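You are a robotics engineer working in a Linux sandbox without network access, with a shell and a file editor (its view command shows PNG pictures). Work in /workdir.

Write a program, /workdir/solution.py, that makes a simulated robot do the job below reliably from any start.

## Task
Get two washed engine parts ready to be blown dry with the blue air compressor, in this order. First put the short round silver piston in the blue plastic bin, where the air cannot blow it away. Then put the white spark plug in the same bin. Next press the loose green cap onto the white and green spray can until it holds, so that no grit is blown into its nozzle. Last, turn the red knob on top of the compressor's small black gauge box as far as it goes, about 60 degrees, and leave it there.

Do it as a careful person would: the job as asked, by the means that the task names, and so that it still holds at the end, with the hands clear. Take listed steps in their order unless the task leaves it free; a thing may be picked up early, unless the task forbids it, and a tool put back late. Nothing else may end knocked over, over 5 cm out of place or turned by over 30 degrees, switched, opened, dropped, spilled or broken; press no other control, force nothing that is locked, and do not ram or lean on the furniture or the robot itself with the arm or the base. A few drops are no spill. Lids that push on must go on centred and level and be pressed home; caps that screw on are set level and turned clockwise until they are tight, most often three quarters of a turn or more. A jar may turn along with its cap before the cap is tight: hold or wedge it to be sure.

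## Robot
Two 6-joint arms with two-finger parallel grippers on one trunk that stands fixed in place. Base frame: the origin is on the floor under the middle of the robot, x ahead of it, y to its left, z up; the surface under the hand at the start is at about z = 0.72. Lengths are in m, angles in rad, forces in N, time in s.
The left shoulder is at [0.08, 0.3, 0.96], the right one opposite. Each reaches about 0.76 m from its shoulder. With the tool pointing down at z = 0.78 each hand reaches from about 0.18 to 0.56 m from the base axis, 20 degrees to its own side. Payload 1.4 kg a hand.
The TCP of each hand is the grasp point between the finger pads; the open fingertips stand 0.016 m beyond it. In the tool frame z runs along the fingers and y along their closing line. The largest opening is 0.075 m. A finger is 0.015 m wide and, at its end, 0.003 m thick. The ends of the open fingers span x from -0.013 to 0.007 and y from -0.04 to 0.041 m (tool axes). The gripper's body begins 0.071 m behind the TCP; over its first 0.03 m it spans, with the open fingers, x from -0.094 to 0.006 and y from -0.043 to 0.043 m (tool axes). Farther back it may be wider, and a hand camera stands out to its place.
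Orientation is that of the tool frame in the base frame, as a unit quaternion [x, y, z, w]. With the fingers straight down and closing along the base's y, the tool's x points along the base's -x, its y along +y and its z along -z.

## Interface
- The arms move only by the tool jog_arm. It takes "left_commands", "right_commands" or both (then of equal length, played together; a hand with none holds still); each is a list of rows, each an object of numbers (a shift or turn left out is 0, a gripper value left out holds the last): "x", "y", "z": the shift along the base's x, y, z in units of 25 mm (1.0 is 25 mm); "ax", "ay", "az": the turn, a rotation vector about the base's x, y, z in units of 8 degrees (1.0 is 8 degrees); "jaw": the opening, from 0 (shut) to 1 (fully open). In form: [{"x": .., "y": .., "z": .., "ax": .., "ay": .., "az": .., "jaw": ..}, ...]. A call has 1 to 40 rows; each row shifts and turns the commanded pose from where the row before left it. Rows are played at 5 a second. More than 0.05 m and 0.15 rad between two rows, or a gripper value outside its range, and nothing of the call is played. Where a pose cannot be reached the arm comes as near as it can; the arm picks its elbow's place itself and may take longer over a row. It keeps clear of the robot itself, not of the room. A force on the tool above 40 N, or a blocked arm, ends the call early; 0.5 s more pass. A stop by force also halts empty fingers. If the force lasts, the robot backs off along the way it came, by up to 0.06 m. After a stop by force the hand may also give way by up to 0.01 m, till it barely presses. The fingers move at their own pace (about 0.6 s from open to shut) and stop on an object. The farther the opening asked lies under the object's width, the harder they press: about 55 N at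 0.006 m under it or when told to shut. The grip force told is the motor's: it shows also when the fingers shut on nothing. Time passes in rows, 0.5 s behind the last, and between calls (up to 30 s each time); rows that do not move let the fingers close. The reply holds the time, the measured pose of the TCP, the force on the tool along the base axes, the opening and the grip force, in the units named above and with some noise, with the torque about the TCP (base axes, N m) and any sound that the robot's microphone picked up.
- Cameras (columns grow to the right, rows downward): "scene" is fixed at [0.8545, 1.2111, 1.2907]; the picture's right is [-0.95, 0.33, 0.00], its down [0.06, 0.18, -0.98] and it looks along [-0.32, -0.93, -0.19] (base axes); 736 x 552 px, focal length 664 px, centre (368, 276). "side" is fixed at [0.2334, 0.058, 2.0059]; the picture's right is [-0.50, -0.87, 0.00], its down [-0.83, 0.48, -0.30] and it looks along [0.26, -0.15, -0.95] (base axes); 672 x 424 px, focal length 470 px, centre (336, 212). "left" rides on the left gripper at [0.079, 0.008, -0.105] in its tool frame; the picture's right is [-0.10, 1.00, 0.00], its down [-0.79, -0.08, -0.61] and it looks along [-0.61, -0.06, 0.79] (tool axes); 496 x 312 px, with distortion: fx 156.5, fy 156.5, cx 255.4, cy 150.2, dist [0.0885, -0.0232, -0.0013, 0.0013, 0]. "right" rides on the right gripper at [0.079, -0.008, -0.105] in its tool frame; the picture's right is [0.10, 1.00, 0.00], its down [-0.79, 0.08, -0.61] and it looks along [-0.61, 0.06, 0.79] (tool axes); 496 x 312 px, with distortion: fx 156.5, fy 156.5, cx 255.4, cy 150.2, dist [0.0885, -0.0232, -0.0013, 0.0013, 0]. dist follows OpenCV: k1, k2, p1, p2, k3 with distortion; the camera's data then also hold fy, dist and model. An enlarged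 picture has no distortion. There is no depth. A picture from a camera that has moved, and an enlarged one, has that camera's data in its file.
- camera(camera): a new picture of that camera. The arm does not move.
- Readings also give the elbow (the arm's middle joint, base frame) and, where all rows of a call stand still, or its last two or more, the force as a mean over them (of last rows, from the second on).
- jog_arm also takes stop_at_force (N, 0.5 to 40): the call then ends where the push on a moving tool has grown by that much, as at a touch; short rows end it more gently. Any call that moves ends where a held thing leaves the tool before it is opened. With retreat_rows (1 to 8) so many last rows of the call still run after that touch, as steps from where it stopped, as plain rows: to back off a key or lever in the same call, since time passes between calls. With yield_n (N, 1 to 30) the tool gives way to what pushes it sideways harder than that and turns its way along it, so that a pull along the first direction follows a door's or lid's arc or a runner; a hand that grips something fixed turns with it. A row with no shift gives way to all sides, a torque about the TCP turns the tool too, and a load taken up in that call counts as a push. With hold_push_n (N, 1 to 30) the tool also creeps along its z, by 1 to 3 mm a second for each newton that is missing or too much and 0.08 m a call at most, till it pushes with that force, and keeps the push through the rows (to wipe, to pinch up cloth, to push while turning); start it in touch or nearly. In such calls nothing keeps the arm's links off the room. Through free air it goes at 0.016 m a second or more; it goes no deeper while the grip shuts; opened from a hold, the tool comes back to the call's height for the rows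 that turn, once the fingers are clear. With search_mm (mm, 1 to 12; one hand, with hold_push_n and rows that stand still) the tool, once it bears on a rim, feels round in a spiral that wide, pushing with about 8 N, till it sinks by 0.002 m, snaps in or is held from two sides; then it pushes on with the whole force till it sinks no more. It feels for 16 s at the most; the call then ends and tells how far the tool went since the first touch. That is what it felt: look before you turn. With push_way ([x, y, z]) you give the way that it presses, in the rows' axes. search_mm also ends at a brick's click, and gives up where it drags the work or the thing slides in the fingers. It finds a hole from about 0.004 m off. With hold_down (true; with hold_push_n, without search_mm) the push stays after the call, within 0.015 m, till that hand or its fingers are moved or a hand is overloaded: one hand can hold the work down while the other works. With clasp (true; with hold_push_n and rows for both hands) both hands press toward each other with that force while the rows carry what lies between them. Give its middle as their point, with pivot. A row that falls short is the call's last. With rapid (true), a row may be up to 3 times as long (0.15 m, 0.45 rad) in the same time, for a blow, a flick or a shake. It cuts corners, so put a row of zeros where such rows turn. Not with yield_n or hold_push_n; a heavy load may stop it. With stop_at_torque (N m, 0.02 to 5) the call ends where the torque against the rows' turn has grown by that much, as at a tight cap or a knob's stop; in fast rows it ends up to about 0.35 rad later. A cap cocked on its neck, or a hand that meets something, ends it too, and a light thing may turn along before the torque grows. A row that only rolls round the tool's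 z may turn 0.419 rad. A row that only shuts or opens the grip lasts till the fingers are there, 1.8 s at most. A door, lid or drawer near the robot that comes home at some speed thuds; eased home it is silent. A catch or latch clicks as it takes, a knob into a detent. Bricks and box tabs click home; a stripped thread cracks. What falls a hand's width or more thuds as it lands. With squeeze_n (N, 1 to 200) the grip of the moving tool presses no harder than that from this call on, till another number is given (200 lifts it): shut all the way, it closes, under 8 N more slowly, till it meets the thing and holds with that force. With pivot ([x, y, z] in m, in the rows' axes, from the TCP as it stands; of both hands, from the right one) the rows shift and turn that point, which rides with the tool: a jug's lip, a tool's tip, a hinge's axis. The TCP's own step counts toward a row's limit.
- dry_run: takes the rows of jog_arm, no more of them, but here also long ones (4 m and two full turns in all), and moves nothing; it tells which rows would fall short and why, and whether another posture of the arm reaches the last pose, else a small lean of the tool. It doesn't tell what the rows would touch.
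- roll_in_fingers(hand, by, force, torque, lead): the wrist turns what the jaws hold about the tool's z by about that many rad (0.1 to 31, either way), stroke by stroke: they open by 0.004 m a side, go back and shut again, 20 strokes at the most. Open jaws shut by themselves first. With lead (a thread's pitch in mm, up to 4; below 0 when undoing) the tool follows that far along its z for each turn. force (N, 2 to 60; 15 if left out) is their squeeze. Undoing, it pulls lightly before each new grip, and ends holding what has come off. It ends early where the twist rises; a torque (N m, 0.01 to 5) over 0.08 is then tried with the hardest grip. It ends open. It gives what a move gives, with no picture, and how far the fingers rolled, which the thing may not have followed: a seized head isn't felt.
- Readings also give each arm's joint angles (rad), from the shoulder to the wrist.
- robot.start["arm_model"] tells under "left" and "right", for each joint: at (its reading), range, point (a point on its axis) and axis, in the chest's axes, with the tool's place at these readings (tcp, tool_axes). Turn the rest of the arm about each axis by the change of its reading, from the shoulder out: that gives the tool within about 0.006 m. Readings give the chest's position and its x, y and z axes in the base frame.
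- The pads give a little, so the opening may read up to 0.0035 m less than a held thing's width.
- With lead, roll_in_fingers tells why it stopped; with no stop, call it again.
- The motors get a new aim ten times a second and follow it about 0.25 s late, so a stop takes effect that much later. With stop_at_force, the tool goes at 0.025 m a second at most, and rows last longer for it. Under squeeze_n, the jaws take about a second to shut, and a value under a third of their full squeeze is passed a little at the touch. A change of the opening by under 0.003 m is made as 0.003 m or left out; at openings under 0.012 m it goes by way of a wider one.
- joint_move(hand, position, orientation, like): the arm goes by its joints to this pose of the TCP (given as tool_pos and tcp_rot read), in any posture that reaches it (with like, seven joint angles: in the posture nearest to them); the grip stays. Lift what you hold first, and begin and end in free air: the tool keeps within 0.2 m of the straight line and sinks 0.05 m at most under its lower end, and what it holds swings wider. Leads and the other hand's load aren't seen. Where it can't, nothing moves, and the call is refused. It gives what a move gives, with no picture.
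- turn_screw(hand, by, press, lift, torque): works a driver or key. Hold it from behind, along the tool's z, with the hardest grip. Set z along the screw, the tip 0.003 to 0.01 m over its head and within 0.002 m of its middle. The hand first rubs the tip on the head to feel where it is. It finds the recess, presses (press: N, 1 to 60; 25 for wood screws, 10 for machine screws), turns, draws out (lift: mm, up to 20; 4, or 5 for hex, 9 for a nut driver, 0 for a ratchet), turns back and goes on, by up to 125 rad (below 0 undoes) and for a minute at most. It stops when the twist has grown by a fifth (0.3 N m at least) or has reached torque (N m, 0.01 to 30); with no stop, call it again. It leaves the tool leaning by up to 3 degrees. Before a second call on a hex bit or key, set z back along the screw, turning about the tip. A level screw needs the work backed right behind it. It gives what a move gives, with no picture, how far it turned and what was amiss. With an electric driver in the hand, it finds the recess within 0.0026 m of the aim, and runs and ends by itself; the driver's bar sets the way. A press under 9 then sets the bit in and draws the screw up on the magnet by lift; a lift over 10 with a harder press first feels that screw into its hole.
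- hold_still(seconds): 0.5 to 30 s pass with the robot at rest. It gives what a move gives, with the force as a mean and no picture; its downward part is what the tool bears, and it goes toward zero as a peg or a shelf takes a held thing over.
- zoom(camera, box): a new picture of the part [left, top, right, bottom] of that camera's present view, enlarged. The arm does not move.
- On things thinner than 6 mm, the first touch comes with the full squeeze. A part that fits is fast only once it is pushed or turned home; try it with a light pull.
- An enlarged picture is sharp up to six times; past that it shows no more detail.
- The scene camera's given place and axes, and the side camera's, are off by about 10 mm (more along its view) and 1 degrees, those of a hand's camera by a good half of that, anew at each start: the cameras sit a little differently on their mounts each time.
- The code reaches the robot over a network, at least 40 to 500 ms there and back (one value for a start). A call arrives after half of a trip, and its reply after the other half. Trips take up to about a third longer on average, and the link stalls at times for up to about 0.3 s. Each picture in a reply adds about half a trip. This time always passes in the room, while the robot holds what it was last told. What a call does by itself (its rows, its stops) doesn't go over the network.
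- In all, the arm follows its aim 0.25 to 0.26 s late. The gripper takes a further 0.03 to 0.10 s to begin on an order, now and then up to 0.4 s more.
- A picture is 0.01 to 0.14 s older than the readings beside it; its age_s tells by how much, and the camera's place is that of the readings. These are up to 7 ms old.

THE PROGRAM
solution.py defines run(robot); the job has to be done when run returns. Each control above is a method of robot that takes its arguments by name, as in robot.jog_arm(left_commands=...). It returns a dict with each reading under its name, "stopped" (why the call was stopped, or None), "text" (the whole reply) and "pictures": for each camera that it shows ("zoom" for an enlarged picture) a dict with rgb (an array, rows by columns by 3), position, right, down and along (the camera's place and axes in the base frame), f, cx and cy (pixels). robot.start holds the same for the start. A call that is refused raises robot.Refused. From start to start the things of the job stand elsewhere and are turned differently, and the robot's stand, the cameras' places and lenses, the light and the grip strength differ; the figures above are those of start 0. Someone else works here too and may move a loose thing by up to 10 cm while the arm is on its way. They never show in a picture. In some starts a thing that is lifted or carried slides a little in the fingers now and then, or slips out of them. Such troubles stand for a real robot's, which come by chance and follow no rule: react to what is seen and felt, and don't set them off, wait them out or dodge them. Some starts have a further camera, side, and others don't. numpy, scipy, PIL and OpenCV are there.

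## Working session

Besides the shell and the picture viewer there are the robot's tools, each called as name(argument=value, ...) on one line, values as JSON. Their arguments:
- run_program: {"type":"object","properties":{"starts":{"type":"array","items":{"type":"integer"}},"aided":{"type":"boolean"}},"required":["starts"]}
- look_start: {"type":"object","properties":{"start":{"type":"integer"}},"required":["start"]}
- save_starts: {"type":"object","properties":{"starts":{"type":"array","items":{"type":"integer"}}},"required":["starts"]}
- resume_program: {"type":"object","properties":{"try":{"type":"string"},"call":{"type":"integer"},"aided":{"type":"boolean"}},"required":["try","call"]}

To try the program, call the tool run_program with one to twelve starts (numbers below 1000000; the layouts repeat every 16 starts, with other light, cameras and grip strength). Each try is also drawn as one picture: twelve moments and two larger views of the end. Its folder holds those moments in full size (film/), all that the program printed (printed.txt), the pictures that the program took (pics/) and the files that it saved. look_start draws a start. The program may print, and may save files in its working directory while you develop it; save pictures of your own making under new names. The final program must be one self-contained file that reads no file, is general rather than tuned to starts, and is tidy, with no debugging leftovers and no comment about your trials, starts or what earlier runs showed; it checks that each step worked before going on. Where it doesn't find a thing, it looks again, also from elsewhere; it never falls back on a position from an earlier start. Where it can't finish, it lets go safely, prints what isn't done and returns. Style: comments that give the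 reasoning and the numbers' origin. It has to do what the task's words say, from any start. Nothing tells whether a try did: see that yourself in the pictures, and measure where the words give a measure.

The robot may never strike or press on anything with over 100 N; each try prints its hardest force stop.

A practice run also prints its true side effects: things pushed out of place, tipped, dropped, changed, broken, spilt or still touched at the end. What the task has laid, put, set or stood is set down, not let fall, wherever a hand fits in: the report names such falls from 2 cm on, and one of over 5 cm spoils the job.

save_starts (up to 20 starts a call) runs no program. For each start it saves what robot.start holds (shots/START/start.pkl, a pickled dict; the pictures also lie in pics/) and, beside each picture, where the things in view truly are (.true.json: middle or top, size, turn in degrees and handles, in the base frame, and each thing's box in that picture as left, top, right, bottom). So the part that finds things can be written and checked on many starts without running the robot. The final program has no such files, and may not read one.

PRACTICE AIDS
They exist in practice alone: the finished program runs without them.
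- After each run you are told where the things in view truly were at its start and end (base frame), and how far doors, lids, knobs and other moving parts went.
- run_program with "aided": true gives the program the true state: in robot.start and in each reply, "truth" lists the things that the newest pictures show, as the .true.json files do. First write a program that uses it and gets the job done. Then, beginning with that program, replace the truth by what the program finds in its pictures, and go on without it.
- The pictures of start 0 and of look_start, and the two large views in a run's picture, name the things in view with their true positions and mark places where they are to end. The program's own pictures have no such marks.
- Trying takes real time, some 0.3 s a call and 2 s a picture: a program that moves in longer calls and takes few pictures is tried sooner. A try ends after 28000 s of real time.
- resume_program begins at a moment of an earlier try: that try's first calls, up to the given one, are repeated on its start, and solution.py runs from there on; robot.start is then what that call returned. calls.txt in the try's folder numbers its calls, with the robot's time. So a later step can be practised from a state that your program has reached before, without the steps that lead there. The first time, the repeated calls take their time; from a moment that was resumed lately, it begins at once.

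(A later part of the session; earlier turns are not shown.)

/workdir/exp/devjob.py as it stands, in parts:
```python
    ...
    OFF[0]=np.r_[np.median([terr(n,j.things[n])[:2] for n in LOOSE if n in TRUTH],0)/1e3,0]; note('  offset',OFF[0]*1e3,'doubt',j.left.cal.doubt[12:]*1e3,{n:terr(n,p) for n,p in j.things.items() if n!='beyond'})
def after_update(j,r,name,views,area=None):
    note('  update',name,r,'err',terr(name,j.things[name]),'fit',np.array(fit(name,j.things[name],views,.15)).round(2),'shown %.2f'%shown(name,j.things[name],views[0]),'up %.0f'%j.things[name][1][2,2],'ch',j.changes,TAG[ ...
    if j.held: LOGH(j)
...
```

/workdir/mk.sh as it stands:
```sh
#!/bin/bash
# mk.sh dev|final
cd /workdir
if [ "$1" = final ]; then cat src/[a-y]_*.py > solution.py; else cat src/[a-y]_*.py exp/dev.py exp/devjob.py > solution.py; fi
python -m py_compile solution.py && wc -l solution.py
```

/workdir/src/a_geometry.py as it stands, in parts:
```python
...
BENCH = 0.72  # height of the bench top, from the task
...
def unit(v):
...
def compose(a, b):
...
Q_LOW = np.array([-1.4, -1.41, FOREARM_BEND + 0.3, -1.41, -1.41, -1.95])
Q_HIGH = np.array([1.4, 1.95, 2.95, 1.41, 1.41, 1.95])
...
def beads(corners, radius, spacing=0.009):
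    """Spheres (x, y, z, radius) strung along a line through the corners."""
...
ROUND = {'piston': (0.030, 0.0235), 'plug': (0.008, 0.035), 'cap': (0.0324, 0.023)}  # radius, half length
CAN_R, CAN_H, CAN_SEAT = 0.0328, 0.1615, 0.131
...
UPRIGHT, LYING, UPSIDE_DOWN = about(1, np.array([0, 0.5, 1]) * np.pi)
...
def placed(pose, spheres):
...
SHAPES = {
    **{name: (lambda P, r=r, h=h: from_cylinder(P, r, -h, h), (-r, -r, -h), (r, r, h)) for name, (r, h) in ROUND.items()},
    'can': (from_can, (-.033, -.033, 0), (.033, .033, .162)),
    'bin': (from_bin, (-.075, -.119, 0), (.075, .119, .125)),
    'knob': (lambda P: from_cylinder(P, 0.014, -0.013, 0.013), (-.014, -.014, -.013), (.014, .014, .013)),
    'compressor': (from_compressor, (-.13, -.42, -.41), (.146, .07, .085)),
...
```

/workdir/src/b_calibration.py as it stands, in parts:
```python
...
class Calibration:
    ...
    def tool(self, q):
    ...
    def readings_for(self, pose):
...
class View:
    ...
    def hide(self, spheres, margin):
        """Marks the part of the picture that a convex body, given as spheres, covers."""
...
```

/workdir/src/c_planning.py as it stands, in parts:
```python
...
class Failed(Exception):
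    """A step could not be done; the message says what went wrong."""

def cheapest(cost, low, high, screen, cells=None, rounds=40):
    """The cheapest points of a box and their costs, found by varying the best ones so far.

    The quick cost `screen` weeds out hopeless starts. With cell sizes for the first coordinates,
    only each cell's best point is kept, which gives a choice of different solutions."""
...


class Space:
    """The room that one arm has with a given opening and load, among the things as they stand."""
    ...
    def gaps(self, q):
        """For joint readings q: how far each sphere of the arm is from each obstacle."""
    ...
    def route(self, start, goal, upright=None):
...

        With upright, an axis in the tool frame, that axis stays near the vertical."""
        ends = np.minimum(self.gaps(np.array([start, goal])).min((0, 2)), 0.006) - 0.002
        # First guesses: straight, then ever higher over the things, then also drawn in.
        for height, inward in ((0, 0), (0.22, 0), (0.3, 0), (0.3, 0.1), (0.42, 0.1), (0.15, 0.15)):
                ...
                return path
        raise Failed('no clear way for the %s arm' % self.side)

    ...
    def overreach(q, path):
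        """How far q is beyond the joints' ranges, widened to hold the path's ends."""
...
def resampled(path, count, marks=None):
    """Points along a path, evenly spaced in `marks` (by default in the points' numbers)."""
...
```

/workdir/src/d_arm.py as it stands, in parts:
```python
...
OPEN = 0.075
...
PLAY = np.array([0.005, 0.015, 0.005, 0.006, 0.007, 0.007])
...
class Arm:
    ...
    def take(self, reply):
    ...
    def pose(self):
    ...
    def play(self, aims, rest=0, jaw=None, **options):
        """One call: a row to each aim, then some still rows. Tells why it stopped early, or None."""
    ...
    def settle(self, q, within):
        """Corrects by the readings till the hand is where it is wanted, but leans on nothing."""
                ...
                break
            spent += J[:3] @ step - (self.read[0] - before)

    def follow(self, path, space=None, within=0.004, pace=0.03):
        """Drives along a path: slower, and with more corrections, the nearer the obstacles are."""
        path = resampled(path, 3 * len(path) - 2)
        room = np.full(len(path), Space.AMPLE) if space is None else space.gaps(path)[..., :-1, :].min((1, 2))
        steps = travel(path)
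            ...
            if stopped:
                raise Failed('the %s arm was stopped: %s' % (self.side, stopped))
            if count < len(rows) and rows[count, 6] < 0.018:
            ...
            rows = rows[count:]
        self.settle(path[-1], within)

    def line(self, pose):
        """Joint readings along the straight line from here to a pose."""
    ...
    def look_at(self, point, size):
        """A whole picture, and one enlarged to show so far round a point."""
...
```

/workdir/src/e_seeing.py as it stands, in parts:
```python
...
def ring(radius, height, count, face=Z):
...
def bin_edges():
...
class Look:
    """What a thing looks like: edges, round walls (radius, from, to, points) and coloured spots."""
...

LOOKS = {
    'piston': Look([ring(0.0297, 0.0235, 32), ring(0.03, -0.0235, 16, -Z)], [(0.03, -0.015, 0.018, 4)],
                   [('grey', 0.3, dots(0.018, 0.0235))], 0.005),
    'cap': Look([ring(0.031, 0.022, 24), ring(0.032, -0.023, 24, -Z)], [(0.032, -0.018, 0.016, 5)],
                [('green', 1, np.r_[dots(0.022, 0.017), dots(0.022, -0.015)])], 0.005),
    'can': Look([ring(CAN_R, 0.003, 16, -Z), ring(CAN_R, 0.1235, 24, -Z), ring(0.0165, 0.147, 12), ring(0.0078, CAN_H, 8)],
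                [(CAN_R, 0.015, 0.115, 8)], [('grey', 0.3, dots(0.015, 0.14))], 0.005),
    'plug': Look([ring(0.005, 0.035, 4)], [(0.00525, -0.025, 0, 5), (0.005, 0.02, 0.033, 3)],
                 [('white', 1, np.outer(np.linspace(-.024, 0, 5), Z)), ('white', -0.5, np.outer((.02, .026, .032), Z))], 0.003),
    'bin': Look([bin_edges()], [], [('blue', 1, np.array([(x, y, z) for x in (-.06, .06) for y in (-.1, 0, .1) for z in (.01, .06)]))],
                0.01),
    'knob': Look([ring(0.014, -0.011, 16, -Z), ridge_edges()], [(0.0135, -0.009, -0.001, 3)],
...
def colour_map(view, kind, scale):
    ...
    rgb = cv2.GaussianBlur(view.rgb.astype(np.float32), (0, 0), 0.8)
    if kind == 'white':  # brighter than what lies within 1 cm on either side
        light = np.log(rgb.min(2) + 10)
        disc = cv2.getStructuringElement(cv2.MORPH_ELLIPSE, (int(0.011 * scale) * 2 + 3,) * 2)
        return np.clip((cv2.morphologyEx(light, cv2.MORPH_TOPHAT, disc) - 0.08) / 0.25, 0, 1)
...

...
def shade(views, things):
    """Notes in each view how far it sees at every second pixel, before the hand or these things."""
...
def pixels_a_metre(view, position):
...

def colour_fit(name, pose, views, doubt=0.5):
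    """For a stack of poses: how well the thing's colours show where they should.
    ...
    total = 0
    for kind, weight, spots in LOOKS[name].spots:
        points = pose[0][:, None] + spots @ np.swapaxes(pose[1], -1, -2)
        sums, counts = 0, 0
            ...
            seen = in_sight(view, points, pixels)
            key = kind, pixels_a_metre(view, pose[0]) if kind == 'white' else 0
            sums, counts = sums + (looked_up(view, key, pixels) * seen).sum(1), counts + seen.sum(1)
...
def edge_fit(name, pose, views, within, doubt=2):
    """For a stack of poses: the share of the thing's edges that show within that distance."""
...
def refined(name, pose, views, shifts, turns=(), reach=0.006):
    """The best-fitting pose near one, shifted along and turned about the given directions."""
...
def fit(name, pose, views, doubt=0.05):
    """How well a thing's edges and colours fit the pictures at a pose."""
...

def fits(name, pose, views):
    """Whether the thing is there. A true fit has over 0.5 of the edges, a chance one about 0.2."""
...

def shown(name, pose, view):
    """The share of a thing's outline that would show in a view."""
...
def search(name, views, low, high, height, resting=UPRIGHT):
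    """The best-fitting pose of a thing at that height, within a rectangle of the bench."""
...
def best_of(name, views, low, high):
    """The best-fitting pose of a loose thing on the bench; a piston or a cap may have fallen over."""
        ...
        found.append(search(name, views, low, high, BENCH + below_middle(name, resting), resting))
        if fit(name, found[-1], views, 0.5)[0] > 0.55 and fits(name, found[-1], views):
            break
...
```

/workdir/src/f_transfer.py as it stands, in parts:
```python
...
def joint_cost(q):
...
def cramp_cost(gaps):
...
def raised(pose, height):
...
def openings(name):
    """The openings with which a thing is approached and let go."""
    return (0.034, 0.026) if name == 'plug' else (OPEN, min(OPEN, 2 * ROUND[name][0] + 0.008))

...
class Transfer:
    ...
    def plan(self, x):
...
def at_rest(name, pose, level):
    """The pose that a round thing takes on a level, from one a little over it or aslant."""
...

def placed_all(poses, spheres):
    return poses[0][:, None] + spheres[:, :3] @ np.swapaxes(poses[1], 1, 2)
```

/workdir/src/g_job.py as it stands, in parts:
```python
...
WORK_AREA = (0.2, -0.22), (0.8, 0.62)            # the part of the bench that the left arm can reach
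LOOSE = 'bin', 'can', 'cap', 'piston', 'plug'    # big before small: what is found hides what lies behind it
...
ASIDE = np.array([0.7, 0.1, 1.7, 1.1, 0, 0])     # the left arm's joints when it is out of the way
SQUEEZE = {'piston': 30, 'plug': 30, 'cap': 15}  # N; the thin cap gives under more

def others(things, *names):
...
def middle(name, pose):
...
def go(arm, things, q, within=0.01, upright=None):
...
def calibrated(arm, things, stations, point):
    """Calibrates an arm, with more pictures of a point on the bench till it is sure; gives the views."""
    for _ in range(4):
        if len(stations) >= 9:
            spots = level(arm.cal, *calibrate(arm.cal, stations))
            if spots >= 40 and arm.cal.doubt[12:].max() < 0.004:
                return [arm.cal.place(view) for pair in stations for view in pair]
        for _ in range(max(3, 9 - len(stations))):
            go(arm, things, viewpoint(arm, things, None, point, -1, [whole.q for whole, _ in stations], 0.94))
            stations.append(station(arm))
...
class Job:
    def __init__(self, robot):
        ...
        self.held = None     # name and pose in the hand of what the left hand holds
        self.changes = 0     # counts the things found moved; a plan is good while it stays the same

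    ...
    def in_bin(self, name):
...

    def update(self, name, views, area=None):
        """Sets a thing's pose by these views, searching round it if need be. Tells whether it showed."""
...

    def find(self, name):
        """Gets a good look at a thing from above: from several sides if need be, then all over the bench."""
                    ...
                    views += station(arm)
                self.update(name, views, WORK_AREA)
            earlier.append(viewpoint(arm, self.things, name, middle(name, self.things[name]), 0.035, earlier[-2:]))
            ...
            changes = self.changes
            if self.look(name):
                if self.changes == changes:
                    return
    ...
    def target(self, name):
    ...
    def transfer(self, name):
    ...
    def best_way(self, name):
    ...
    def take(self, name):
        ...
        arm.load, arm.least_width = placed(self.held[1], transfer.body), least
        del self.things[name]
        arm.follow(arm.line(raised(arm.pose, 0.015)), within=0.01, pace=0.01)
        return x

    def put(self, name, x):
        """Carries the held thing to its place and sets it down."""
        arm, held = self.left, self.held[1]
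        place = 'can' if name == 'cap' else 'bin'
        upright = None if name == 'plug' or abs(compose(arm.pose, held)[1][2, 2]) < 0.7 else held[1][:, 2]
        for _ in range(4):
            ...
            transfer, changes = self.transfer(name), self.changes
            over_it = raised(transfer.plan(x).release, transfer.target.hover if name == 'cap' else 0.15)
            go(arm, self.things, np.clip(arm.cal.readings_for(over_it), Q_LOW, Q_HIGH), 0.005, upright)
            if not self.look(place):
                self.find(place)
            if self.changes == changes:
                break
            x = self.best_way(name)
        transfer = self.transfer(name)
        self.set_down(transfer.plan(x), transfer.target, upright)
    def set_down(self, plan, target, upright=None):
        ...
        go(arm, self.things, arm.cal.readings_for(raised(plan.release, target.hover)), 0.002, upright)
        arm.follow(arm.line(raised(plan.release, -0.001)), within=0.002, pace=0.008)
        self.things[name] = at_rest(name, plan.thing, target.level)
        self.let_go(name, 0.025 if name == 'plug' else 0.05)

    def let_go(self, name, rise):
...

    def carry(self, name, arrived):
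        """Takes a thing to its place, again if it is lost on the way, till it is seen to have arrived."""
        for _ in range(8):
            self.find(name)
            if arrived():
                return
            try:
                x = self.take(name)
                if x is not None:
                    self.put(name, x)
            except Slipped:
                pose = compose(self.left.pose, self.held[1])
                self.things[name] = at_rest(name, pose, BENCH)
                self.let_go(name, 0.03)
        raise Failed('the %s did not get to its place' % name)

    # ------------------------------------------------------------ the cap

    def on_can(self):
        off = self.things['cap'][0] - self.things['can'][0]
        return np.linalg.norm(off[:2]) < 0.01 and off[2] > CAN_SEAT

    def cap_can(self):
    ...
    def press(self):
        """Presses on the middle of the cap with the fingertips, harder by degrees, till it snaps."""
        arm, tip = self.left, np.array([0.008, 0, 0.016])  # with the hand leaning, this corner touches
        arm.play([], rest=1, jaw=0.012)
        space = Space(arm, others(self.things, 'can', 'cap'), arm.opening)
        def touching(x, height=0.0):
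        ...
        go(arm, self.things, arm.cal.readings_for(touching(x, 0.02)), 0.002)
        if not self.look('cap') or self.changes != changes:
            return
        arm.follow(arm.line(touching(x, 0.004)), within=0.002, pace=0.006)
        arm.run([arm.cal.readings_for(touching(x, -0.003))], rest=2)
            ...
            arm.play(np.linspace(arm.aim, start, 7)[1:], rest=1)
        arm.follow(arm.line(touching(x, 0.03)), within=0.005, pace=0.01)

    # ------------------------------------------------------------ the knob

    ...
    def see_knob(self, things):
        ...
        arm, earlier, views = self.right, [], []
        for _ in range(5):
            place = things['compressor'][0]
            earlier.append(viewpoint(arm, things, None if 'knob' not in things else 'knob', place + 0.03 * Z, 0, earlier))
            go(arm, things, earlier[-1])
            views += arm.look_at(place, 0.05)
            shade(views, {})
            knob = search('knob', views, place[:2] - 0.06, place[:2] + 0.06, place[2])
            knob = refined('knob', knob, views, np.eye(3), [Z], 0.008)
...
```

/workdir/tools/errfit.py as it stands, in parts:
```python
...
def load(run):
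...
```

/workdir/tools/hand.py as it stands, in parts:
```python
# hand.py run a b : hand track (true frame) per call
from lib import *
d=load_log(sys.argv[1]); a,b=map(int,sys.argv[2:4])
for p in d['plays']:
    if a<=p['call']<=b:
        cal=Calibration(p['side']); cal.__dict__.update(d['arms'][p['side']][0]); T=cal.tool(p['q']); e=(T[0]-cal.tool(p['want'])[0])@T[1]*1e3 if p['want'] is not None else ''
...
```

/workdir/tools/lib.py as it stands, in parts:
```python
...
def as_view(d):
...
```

View /tmp/k.png

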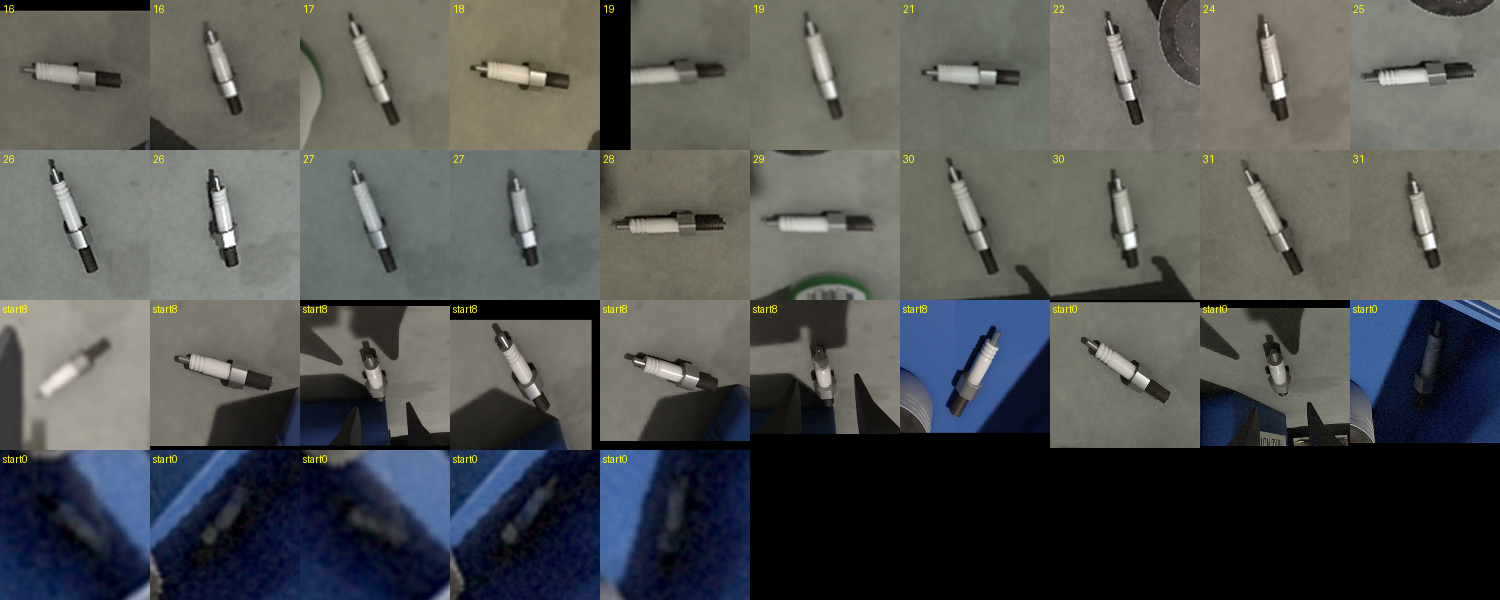

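```bash
cd /workdir && export OMP_NUM_THREADS=1 OPENBLAS_NUM_THREADS=1 && python - <<'E'
import re
p='src/e_seeing.py'; s=open(p).read()
s=s.replace("""    if kind == 'white':  # brighter than what lies within 1 cm on either side
        light = np.log(rgb.min(2) + 10)
""","""    if kind in ('white', 'black'):  # brighter or darker than what lies within 1 cm on either side
        light = np.log(rgb.min(2) + 10) if kind == 'white' else -np.log(rgb.max(2) + 10)
""")
s=s.replace("key = kind, pixels_a_metre(view, pose[0]) if kind == 'white' else 0","key = kind, pixels_a_metre(view, pose[0]) if name == 'plug' else 0")
open(p,'w').write(s)
E
cd tools && cat > plug3.py <<'E'
from lib import *
C=[(a,b,c,T,[as_view(v) for v in V]) for a,b,c,T,V in pickle.load(open('/tmp/plugcases.pkl','rb'))]
def grid(xs,ys,zs): return np.array([(x,y,z) for x in xs for y in ys for z in zs])
def test(label):
    bad=[];F=[];E=[]
    for i,(run,c,tag,T,V) in enumerate(C[:30]):
        s=search('plug',V,T[0][:2]-.13,T[0][:2]+.13,BENCH+.008,LYING); e=(s[0]-T[0])*1e3; fl=s[1][:,2]@T[1][:,2]<0
        f=fit('plug',s,V,.15)
        if fl or np.linalg.norm(e)>7: bad.append((i,int(np.linalg.norm(e)),'F'*int(fl),*np.round(f,2).tolist()))
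        else: F.append(f); E.append(np.linalg.norm(e))
    F=np.array(F); print(label,'bad',bad,'\n   fit min',F.min(0).round(2),'med',np.median(F,0).round(2),'err %.1f'%np.mean(E),flush=True)
W1=grid([-.003],[-.002,.002],np.linspace(-.023,0,5)); B1=grid([-.002],[-.003,0,.003],np.linspace(.02,.032,4))
N1=np.r_[grid([0],[-.009,.009],np.linspace(-.022,-.002,3)),grid([0],[-.004,.004],[-.031,-.035])]
N2=np.r_[grid([0],[-.009,.009],np.linspace(.02,.032,3)),grid([0],[-.003,.003],[.04])]
base=[(0.00525,-0.025,0,5),(0.005,0.02,0.033,3)]
for label,look in {
 'old':LOOKS['plug'],
 'black':Look([ring(0.005,0.035,4)],base,[('white',1,W1),('black',1,B1)],.003),
 'black+neg':Look([ring(0.005,0.035,4)],base,[('white',1,W1),('black',1,B1),('white',-.5,N1),('black',-.5,N2)],.003),
 'black+neg walls':Look([ring(0.005,0.034,4)],[(0.00525,-0.022,0,5),(0.005,0.02,0.032,5)],[('white',1,W1),('black',1,B1),('white',-.5,N1)],.003),
 }.items():
    LOOKS['plug']=look; test(label)
E
time python plug3.py
```

```text
old bad [(22, 35, '', 0.71, 0.93), (23, 28, 'F', 0.6, 0.93), (25, 80, 'F', 0.67, 0.93), (27, 16, 'F', 0.52, 0.93), (28, 102, '', 0.43, 0.91), (29, 24, 'F', 0.8, 0.93)] 
   fit min [0.56 0.72] med [0.73 0.9 ] err 2.0
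black bad [(22, 2, 'F', 0.72, 1.74), (25, 1, 'F', 0.62, 1.86), (28, 4, 'F', 0.7, 1.77)] 
   fit min [0.58 1.63] med [0.73 1.85] err 1.8
black+neg bad [(22, 1, 'F', 0.7, 1.43), (25, 1, 'F', 0.62, 1.33), (28, 6, 'F', 0.71, 1.41)] 
   fit min [0.57 1.56] med [0.73 1.8 ] err 1.9
black+neg walls bad [(22, 0, 'F', 0.77, 1.47), (25, 1, 'F', 0.62, 1.42), (28, 6, 'F', 0.78, 1.58)] 
   fit min [0.58 1.63] med [0.83 1.84] err 1.7
real	0m42.371s
user	0m38.538s
sys	0m3.966s
```

```bash
cd /workdir && awk '$1>=147 && $1<=252' runs/021_start0/notes.txt | cut -c1-170; cd tools; python hand.py 021_start0 168 178 | cut -c1-170
```

```text
 147  280.6   update plug True err [-5.  2.  0.] fit [0.4  0.81] shown 1.00 up 0 ch 0 find plug
 147  280.6 > find cap
 151  286.9   update cap True err [-4.  3.  0.] fit [0.82 0.93] shown 1.00 up 1 ch 0 find cap
 151  286.9 > take cap
 151  286.9   plan cap cost 5.4 fall 0 [ 0.    0.   -0.69  0.    0.    0.   -0.82  0.48  0.99 -0.61]
 158  300.8   update cap True err [-4.  5.  0.] fit [0.68 0.93] shown 1.00 up 1 ch 0 take cap
 161  306.1    !! cap [0.43, -0.08, 0.743] -> [0.428, -0.082, 0.743] -90.0 0  take cap
 162  307.4    !! cap [0.428, -0.082, 0.743] -> [0.427, -0.081, 0.756] -90.0 0  take cap
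 163  307.4   held cap err [-1.  8.  1.] tilt 0 true 0 w 0.0653
 163  307.4 > put cap
 164  311.4    !! cap [0.427, -0.081, 0.756] -> [0.426, -0.034, 0.93] -86.0 7  put cap
 165  312.2    !! cap [0.426, -0.034, 0.93] -> [0.425, -0.032, 0.925] -86.0 6  put cap
 166  313.7    !! cap [0.425, -0.032, 0.925] -> [0.415, 0.003, 0.923] -84.0 2  put cap
 167  314.6    !! cap [0.415, 0.003, 0.923] -> [0.415, 0.005, 0.919] -83.0 2  put cap
 168  315.6    !! cap [0.415, 0.005, 0.919] -> [0.409, 0.014, 0.915] -83.0 0  put cap
 171  316.5   update can True err [ 2.  2. -0.] fit [0.78 0.26] shown 0.54 up 1 ch 0 put cap
 171  316.5   held cap err [-1.  7.  1.] tilt 0 true 0 w 0.0653
 171  316.5 > set_down 
 172  318.2    !! cap [0.409, 0.014, 0.915] -> [0.41, 0.015, 0.917] -83.0 0  set_down 
 173  320.3    !! cap [0.41, 0.015, 0.917] -> [0.41, 0.017, 0.874] -83.0 1  set_down 
 174  321.2 > let_go cap
 175  321.2   held cap err [-2.  6. -1.] tilt 0 true 2 w 0.0653
 175  321.2   F [ 1.  -2.2  6.2]
 176  322.7    !! cap [0.411, 0.016, 0.875] -> [0.4, 0.024, 0.874] -67.0 8  let_go cap
 177  324.8 > find cap
 181  333.0   update plug True err [-1. -8.  0.] fit [0.44 0.8 ] shown 1.00 up 0 ch 0 find cap
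 181  333.0   update cap True err [-0.  1.  0.] fit [0.73 0.91] shown 1.00 up 1 ch 0 find cap
 181  333.0 > press 
 187  343.2   update plug True err [  3. -14.   0.] fit [0.45 0.87] shown 0.94 up 0 ch 0 press 
 187  343.2   update cap True err [-0.  1.  0.] fit [0.66 0.9 ] shown 0.86 up 1 ch 0 press 
 200  363.8 > find cap
 204  368.7   update cap True err [-0.  2.  0.] fit [0.74 0.83] shown 1.00 up 1 ch 0 find cap
 204  368.7 > take cap
 204  368.7   plan cap cost 0.7 fall 0 [ 0.    0.   -0.72  0.    0.    0.   -0.41  0.2   0.25  0.16]
 211  380.4   update bin True err [-3.  1.  0.] fit [0.65 0.85] shown 0.76 up 1 ch 0 take cap
 211  380.4   update cap True err [2. 1. 0.] fit [0.72 0.91] shown 1.00 up 1 ch 0 take cap
 214  386.0    !! cap [0.4, 0.023, 0.874] -> [0.399, 0.024, 0.892] -68.0 8  take cap
 215  386.0   held cap err [ 3.  2. -0.] tilt 0 true 8 w 0.0655
 215  386.0 > put cap
 216  389.2    !! cap [0.399, 0.024, 0.892] -> [0.407, 0.018, 0.92] -85.0 8  put cap
 219  390.1   update can True err [ 1. -0. -0.] fit [0.77 0.24] shown 0.67 up 1 ch 0 put cap
 219  390.1   held cap err [ 2.  1. -0.] tilt 1 true 8 w 0.0655
 219  390.1 > set_down 
 220  392.4    !! cap [0.407, 0.018, 0.92] -> [0.407, 0.016, 0.922] -85.0 8  set_down 
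 221  393.3    !! cap [0.407, 0.016, 0.922] -> [0.405, 0.018, 0.914] -85.0 7  set_down 
 222  394.1    !! cap [0.405, 0.018, 0.914] -> [0.404, 0.019, 0.915] -85.0 7  set_down 
 223  396.0    !! cap [0.404, 0.019, 0.915] -> [0.405, 0.018, 0.874] -84.0 2  set_down 
 223  396.0 > let_go cap
 224  396.0   held cap err [ 1.  1. -0.] tilt 1 true 1 w 0.0655
 224  396.0   F [ 4.8 -3.1  5.5]
 225  397.3    !! cap [0.405, 0.018, 0.874] -> [0.407, 0.02, 0.874] -75.0 0  let_go cap
 226  399.4 > find cap
 230  406.9   update plug True err [ 5. -9.  0.] fit [0.44 0.82] shown 0.78 up 0 ch 0 find cap
 230  406.9   update cap True err [1. 1. 0.] fit [0.81 0.81] shown 0.91 up 1 ch 0 find cap
 230  406.9 > press 
 236  416.8   update plug True err [  4. -12.   0.] fit [0.47 0.87] shown 1.00 up 0 ch 0 press 
 236  416.8   update cap True err [-1.  3.  0.] fit [0.83 0.9 ] shown 0.86 up 1 ch 0 press 
 242  426.9    ** press  None snap []
 244  430.6 > find cap
 248  435.2   update cap True err [-1.  3.  1.] fit [0.85 0.9 ] shown 1.00 up 1 ch 0 find cap
 248  435.2 > turn_knob 
168 put cap    n2 [407.  22. 933.] err(tool) [0.8 1.5 0.6] w 0.0653 F [3.3, -3.0, 1.0] lag [  2. -22.  12.   0.  -5.  -2.]
169 put cap    n0 [407.  22. 933.] err(tool)  w 0.0653 F [2.9, -2.9, 0.1] lag [  2. -22.  12.   0.  -5.  -2.]
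172 set_down   n1 [408.  23. 935.] err(tool) [-0.2  0.7 -1.2] w 0.0653 F [2.9, -1.9, -0.5] lag [  1. -18.  12.  -4.  -1.   0.]
173 set_down   n7 [406.  23. 891.] err(tool) [ 1.4 -0.4 -1.7] w 0.0653 F [0.9, -0.5, 4.6] lag [ -4.  12.  13. -20.  -8.  -6.]
174 set_down   n1 [407.  24. 892.] err(tool) [ 0.3  0.8 -1.4] w 0.0653 F [1.0, -2.2, 6.2] lag [ -1.  17.  10. -21.   3.  -4.]
176 let_go cap n0 [408.  23. 889.] err(tool)  w 0.0724 F [-0.6, 0.3, 1.9] lag [  0.  11.  10. -15.   4.  -3.]
177 let_go cap n7 [407.  24. 938.] err(tool) [2.  0.5 0.6] w 0.0724 F [0.3, -0.3, -1.7] lag [  3. -14. -10.   5.   1.   2.]
178 find cap   n30 [ 383.   72. 1093.] err(tool) [ 1.1 -2.7 -4.8] w 0.0724 F [4.4, -1.6, 1.7] lag [ 3. -9. -7. 12.  3. -2.]
```

```bash
cd /workdir && export OMP_NUM_THREADS=1 OPENBLAS_NUM_THREADS=1 && python - <<'E'
p='src/e_seeing.py'; s=open(p).read()
a=s.index("    'plug': Look("); b=s.index("    'bin': Look(")
s=s[:a]+"""    # Its white insulator, its black thread, and nothing white beside or behind the insulator. Its -x is up.
    'plug': Look([ring(0.005, 0.034, 4)], [(0.00525, -0.022, 0, 5), (0.005, 0.02, 0.032, 5)],
                 [('white', 1, grid([-.003], [-.002, .002], np.linspace(-.023, 0, 5))),
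                  ('black', 1, grid([-.002], [-.003, 0, .003], np.linspace(.02, .032, 4))),
                  ('white', -0.5, np.r_[grid([0], [-.009, .009], [-.022, -.012, -.002]), grid([0], [-.004, .004], [-.031, -.035])])],
                 0.003),
"""+s[b:]
s=s.replace("""    'bin': Look([bin_edges()], [], [('blue', 1, np.array([(x, y, z) for x in (-.06, .06) for y in (-.1, 0, .1) for z in (.01, .06)]))],
                0.01),""","""    'bin': Look([bin_edges()], [], [('blue', 1, grid([-.06, .06], [-.1, 0, .1], [.01, .06]))], 0.01),""")
s=s.replace("""LOOKS = {""","""def grid(*axes):
    return np.stack(np.meshgrid(*axes), -1).reshape(-1, len(axes))


LOOKS = {""")
open(p,'w').write(s)
E
cd tools && cat > plug4.py <<'E'
from lib import *
C=[(a,b,c,T,[as_view(v) for v in V]) for a,b,c,T,V in pickle.load(open('/tmp/plugcases.pkl','rb'))]
L=LOOKS['plug']; S=list(L.spots)
def parts(p,V):
    o=[fit('plug',p,V,.15)[0]]
    for s in S: L.spots=[s]; o.append(fit('plug',p,V,.15)[1])
    L.spots=S; return np.round(o,2)
for i,(run,c,tag,T,V) in enumerate(C):
    if i<20 and i%3: continue
    r=refined('plug',T,V,[X,Y],[Z]); out='%2d %-10s true %s %s'%(i,tag,((r[0]-T[0])*1e3).round()[:2],parts(r,V))
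    # chance: hide the plug
    for v in V:
        f=v.free.copy(); v.hide(placed(T,beads([(0,0,-.045),(0,0,.045)],.013)),0); v.limit=np.minimum(v.limit,9.0*cv2.resize(v.free,tuple(v.size//2),interpolation=cv2.INTER_NEAREST)).astype(np.float32)
    s=search('plug',V,T[0][:2]-.13,T[0][:2]+.13,BENCH+.008,LYING); print(out,'chance',((s[0]-T[0])*1e3).round()[:2],parts(s,V))
E
time python plug4.py
```

```text
 0 survey     true [-1. -0.] [ 0.87  0.93  0.93 -0.  ] chance [-43. -91.] [0.53 0.11 0.81 0.  ]
 3 survey     true [-1. -0.] [ 0.88  0.93  0.93 -0.  ] chance [-117. -123.] [0.52 0.06 0.87 0.  ]
 6 survey     true [-1. -0.] [ 0.88  0.93  0.93 -0.  ] chance [ 130. -134.] [ 0.55  0.01  0.75 -0.01]
 9 survey     true [-2.  0.] [ 0.83  0.93  0.93 -0.02] chance [-127.   95.] [0.47 0.02 0.85 0.  ]
12 survey     true [-1. -0.] [ 0.88  0.93  0.93 -0.  ] chance [ 126. -135.] [ 0.51  0.    0.85 -0.01]
15 survey     true [-2.  1.] [ 0.85  0.93  0.92 -0.03] chance [117.   4.] [0.48 0.   0.9  0.  ]
18 survey     true [ 0. -1.] [ 0.9   0.93  0.92 -0.  ] chance [ 52. -78.] [ 0.64  0.    0.91 -0.  ]
20 find piston true [1. 4.] [ 0.67  0.87  0.87 -0.  ] chance [88. 75.] [0.3  0.14 0.9  0.  ]
21 find plug  true [-1.  2.] [ 0.83  0.93  0.93 -0.  ] chance [ -29. -132.] [ 0.24  0.52  0.86 -0.17]
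22 take plug  true [-2. -1.] [ 0.68  0.92  0.08 -0.4 ] chance [-11. -16.] [ 0.71  0.87  0.92 -0.04]
23 find plug  true [ 2. -0.] [ 0.6   0.93  0.8  -0.02] chance [ 38. -33.] [ 0.5   0.01  0.75 -0.  ]
24 find plug  true [1. 2.] [ 0.74  0.93  0.72 -0.02] chance [ 39. -59.] [0.48 0.   0.76 0.  ]
25 take plug  true [13. -1.] [ 0.48  0.93  0.63 -0.38] chance [ 16. -16.] [ 0.03  0.69  0.91 -0.  ]
26 find plug  true [ 0. -0.] [ 0.75  0.93  0.92 -0.01] chance [ 0. 84.] [0.6  0.09 0.88 0.  ]
27 find plug  true [0. 4.] [ 0.85  0.93  0.93 -0.01] chance [  2. -62.] [0.3  0.01 0.86 0.  ]
28 take plug  true [-7.  2.] [ 0.58  0.9   0.46 -0.26] chance [ 50. -26.] [ 0.32  0.72  0.93 -0.15]
29 find plug  true [-1.  3.] [ 0.57  0.93  0.92 -0.11] chance [-53. -60.] [ 0.41  0.47  0.83 -0.03]
30 find cap   true [-0. -2.] [ 0.56  0.87  0.81 -0.07] chance [-131.   -5.] [0.13 0.4  0.93 0.  ]
31 press      true [-1. -0.] [ 0.44  0.88  0.92 -0.12] chance [-20.  18.] [0.42 0.38 0.91 0.  ]
32 find cap   true [ 1. -4.] [ 0.39  0.8   0.84 -0.09] chance [-130.   33.] [0.5  0.   0.92 0.  ]
33 press      true [-3.  1.] [ 0.43  0.87  0.89 -0.07] chance [-5. 18.] [ 0.28  0.44  0.92 -0.03]
34 find cap   true [ 1. -2.] [ 0.61  0.87  0.79 -0.03] chance [-113.  -62.] [0.09 0.68 0.62 0.  ]
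real	0m15.210s
user	0m13.413s
sys	0m1.785s
```

```bash
cd /workdir && export OMP_NUM_THREADS=1 OPENBLAS_NUM_THREADS=1 && cp -r src /tmp/src_ctx4 && python - <<'E'
def sub(p,*pairs):
    s=open(p).read()
    for a,b in pairs:
        assert s.count(a)==1,(p,s.count(a),a)
        s=s.replace(a,b)
    open(p,'w').write(s)
open('/workdir/tools/sub.py','w').write('''def sub(p,*pairs):
    p='/workdir/'+p; s=open(p).read()
    for a,b in pairs:
        assert s.count(a)==1,(p,s.count(a),a)
        s=s.replace(a,b)
    open(p,'w').write(s)
def between(p,a,b,new):
    p='/workdir/'+p; s=open(p).read(); assert s.count(a)==1,(a,s.count(a)); i=s.index(a); j=s.index(b,i+1) if b else len(s)
    open(p,'w').write(s[:i]+new+s[j:])
''')
import sys; sys.path.insert(0,'tools'); from sub import *
sub('src/e_seeing.py',
("def colour_fit(name, pose, views, doubt=0.5):","def colour_fit(name, pose, views, doubt=0.5, colours=None):"),
("    for kind, weight, spots in LOOKS[name].spots:\n        points","    for kind, weight, spots in colours or LOOKS[name].spots:\n        points"),
)
between('src/e_seeing.py','def fits(name','def shown(','''def fits(name, pose, views, searched=False):
    """Whether the thing is there. A true fit has over 0.5 of the edges, a chance one about 0.2.

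    Where it is expected, its main colour is enough; what a search turns up has to show them all."""
    poses = pose[0][None], pose[1][None]
    colours = [colour for colour in LOOKS[name].spots[:None if searched else 1] if colour[1] > 0]
    return (edge_fit(name, poses, views, 0.002, 0.15)[0] > 0.38
            and all(colour_fit(name, poses, views, 0.15, [colour])[0] > 0.5 * colour[1] for colour in colours))


''')
sub('src/e_seeing.py',("> 0.55 and fits(name, found[-1], views):","> 0.55 and fits(name, found[-1], views, True):"))
sub('src/c_planning.py',
('''

def cheapest(''','''

class Blocked(Failed):
    """The arm has no clear way, or has met something on it."""


def cheapest('''),
("""        ends = np.minimum(self.gaps(np.array([start, goal])).min((0, 2)), 0.006) - 0.002
""","""        ends = self.gaps(np.array([start, goal])).min(-1)
        if (ends[1] < np.minimum(ends[0], 0) - 0.003).any() or self.overreach(goal, [start]).max() > 0.1:
            raise Blocked('the %s arm has no room where it is to go' % self.side)
        ends = np.minimum(ends.min(0), 0.006) - 0.002
"""),
("raise Failed('no clear way for the %s arm' % self.side)","raise Blocked('the %s arm has no clear way' % self.side)"),
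)
sub('src/d_arm.py',
("""    def follow(self, path, space=None, within=0.004, pace=0.03):
        \"\"\"Drives along a path: slower, and with more corrections, the nearer the obstacles are.\"\"\"
        path = resampled(path, 3 * len(path) - 2)
""","""    def ease(self):
        \"\"\"Takes back what the command lies beyond the joints' play, so that the hand presses on nothing.\"\"\"
        lead = np.clip(self.aim - self.q, -PLAY, PLAY)
        self.slack = lead / PLAY
        self.play([self.q + lead], rest=1)

    def follow(self, path, space=None, within=0.004, pace=0.03):
        \"\"\"Drives along a path: slower, and with more corrections, the nearer the obstacles are.

        With within = None the end is not corrected, as befits a move that ends in a touch.\"\"\"
        path = np.clip(path, np.minimum(Q_LOW - 0.1, self.q), np.maximum(Q_HIGH + 0.1, self.q))
        path = resampled(path, 3 * len(path) - 2)
"""),
("raise Failed('the %s arm was stopped: %s' % (self.side, stopped))","raise Blocked('the %s arm was stopped: %s' % (self.side, stopped))"),
("""        self.settle(path[-1], within)
""","""        if within is not None:
            self.settle(path[-1], within)
"""),
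("""            spent += J[:3] @ step - (self.read[0] - before)
""","""            spent += J[:3] @ step - (self.read[0] - before)
        if np.linalg.norm(spent) > 0.025 and np.linalg.norm(position - self.read[0]) > 0.008:
            self.ease()
            raise Blocked('the %s hand has met something' % self.side)
"""),
)
sub('src/f_transfer.py',
('''def placed_all(''','''def nearest(arm, things, pose):
    """Joint readings for the clear pose within reach that is most like this one."""
    space = Space(arm, things, arm.opening, arm.load)

    def quick(q):
        position, R = arm.cal.tool(q)
        return joint_cost(q) + (((position - pose[0]) / 0.025) ** 2).sum(1) + (((R - pose[1]) / 0.25) ** 2).sum((1, 2))

    return cheapest(lambda q: quick(q) + cramp_cost(space.gaps(q).min(-1) - 0.01), Q_LOW, Q_HIGH, quick, rounds=20)[0][0]


def placed_all('''),
("""    return (0.034, 0.026) if name == 'plug' else (OPEN, min(OPEN, 2 * ROUND[name][0] + 0.008))""",
 """    return {'plug': (0.034, 0.026), 'piston': (OPEN, 0.069), 'cap': (OPEN, OPEN)}[name]"""),
)
between('src/g_job.py','    def update(self','    def find(self','''    def sighted(self, name, views):
        """A thing's pose if these views show it about where it was, else None."""
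        shade(views, others(self.things, name, 'beyond'))
        old = self.things[name]
        axis = old[1][:, 2]
        # Seen nearly end on, the plug shows where it lies only from side to side.
        end_on = name == 'plug' and abs(unit(views[0].pose[0] - old[0]) @ axis) > 0.7
        pose = refined(name, old, views, [np.cross(Z, axis)] if end_on else [X, Y], [Z] if name == 'bin' or abs(axis[2]) < 0.7 else ())
        return pose if fits(name, pose, views) else None

    def update(self, name, views, thorough=False, area=None):
        """Sets a thing's pose by these views, searching round it if need be. Tells whether it showed."""
        old, pose = self.things[name], self.sighted(name, views)
        if pose is None or thorough:
            area = area or (old[0][:2] - 0.13, old[0][:2] + 0.13)  # someone may have moved it by 0.1 m
            found = [best_of(name, views, *area)]
            if name == 'cap' and old[0][2] > BENCH + CAN_SEAT:
                found.append(search(name, views, *area, old[0][2]))
            for rival in found:
                if fits(name, rival, views, True) and (
                        pose is None or sum(fit(name, rival, views, 0.5)) > sum(fit(name, pose, views, 0.5)) + 0.15):
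                    pose = rival
        if pose is None:
            return False
        self.things[name] = pose
        turn = np.linalg.norm(old[1][:, 2] - pose[1][:, 2]) + 2 * (name == 'bin') * np.linalg.norm(old[1] - pose[1])
        self.changes += bool(np.linalg.norm(pose[0] - old[0]) > 0.012 or turn > 0.2)
        return True

    def look(self, name, thorough=False):
        """Looks at a thing from where the hand is, and checks that what else is in full view is still there."""
        views = self.left.look_at(middle(name, self.things[name]), 0.015 + 0.5 * np.ptp(SHAPES[name][1:], axis=0).max())
        for other in LOOSE:
            if other != name and other in self.things and not self.in_bin(other):
                shade(views, others(self.things, other, 'beyond'))
                if shown(other, self.things[other], views[0]) > 0.7 and self.sighted(other, views) is None:
                    self.update(other, views)
        return self.update(name, views, thorough)

''')
sub('src/g_job.py',
("self.update(name, views, WORK_AREA)","self.update(name, views, True, WORK_AREA)"),
("""            if self.look(name):
                if self.changes""","""            if self.look(name, True):
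                if self.changes"""),
("""            over_it = raised(transfer.plan(x).release, transfer.target.hover if name == 'cap' else 0.15)
            go(arm, self.things, np.clip(arm.cal.readings_for(over_it), Q_LOW, Q_HIGH), 0.005, upright)
""","""            release = transfer.plan(x).release
            if name == 'cap':
                go(arm, self.things, arm.cal.readings_for(raised(release, transfer.target.hover)), 0.003, upright)
            else:
                go(arm, self.things, nearest(arm, self.things, raised(release, 0.15)), 0.01, upright)
"""),
("""        arm.follow(arm.line(raised(plan.release, -0.001)), within=0.002, pace=0.008)
        self.things[name] = at_rest(name, plan.thing, target.level)
""","""        # The last correction is made just short of the touch: after it, it would only build up a push.
        arm.follow(arm.line(raised(plan.release, 0.02 if target.onto else 0.008)), within=0.0015, pace=0.008)
        arm.follow(arm.line(raised(plan.release, 0.001)), within=None, pace=0.008)
        arm.ease()
        self.things[name] = at_rest(name, plan.thing, target.level)
"""),
)
between('src/g_job.py','    def carry(self','    # ------------------------------------------------------------ the cap','''    def carry(self, name, arrived):
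        """Takes a thing to its place, again if it is lost on the way, till it is seen to have arrived."""
        for _ in range(8):
            try:
                if self.held:
                    self.find(PLACE[name])
                    self.put(name, self.best_way(name))
                self.find(name)
                if arrived():
                    return
                x = self.take(name)
                if x is not None:
                    self.put(name, x)
            except Slipped:
                pose = compose(self.left.pose, self.held[1])
                self.things[name] = at_rest(name, pose, BENCH)
                self.let_go(name, 0.03)
            except Blocked as trouble:
                print('With the %s, %s; it is tried again.' % (name, trouble))
        raise Failed('the %s did not get to its place' % name)

''')
sub('src/g_job.py',
("""        place = 'can' if name == 'cap' else 'bin'
""",""),
("""            if not self.look(place):
                self.find(place)
            if self.changes == changes:
                break
            x = self.best_way(name)
""","""            if self.look(PLACE[name]) and self.changes == changes:
                break
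            self.find(PLACE[name])
            x = self.best_way(name)
"""),
("SQUEEZE = {","PLACE = {'piston': 'bin', 'plug': 'bin', 'cap': 'can'}\nSQUEEZE = {"),
("""        for _ in range(4):
            self.carry('cap', self.on_can)
            # The cap sinks by only 1 mm as it takes, so the proof is its snap.
            if any('snap' in sound for sound in arm.sounds[since:]):
                return
            self.press()
""","""        for _ in range(5):
            self.carry('cap', self.on_can)
            # The cap sinks by only 1 mm as it takes, so the proof is its snap.
            if any('snap' in sound for sound in arm.sounds[since:]):
                return
            self.askew = self.press() and not any('snap' in sound for sound in arm.sounds[since:])
"""),
("""        return np.linalg.norm(off[:2]) < 0.01 and off[2] > CAN_SEAT
""","""        return np.linalg.norm(off[:2]) < 0.01 and off[2] > CAN_SEAT and not self.askew
"""),
("""        self.changes = 0 ""","""        self.askew = False   # whether the cap lies on the can so that it would not snap
        self.changes = 0 """),
("""        del self.things[name]
""","""        del self.things[name]
        self.askew = False
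"""),
("""        if not self.look('cap') or self.changes != changes:
            return
""","""        if not self.look('cap') or self.changes != changes:
            return False
"""),
("""        arm.follow(arm.line(touching(x, 0.03)), within=0.005, pace=0.01)
""","""        arm.follow(arm.line(touching(x, 0.03)), within=0.005, pace=0.01)
        return True
"""),
("""        \"\"\"Presses on the middle of the cap with the fingertips, harder by degrees, till it snaps.\"\"\"""",
 """        \"\"\"Presses on the middle of the cap with the fingertips, harder by degrees, till it snaps.

        Tells whether it came to pressing: it does not if the cap is no longer where it was.\"\"\""""),
)
sub('exp/devjob.py',("def after_update(j,r,name,views,area=None):","def after_update(j,r,name,views,*a):"))
E
./mk.sh dev
```

```text
1743 solution.py
```

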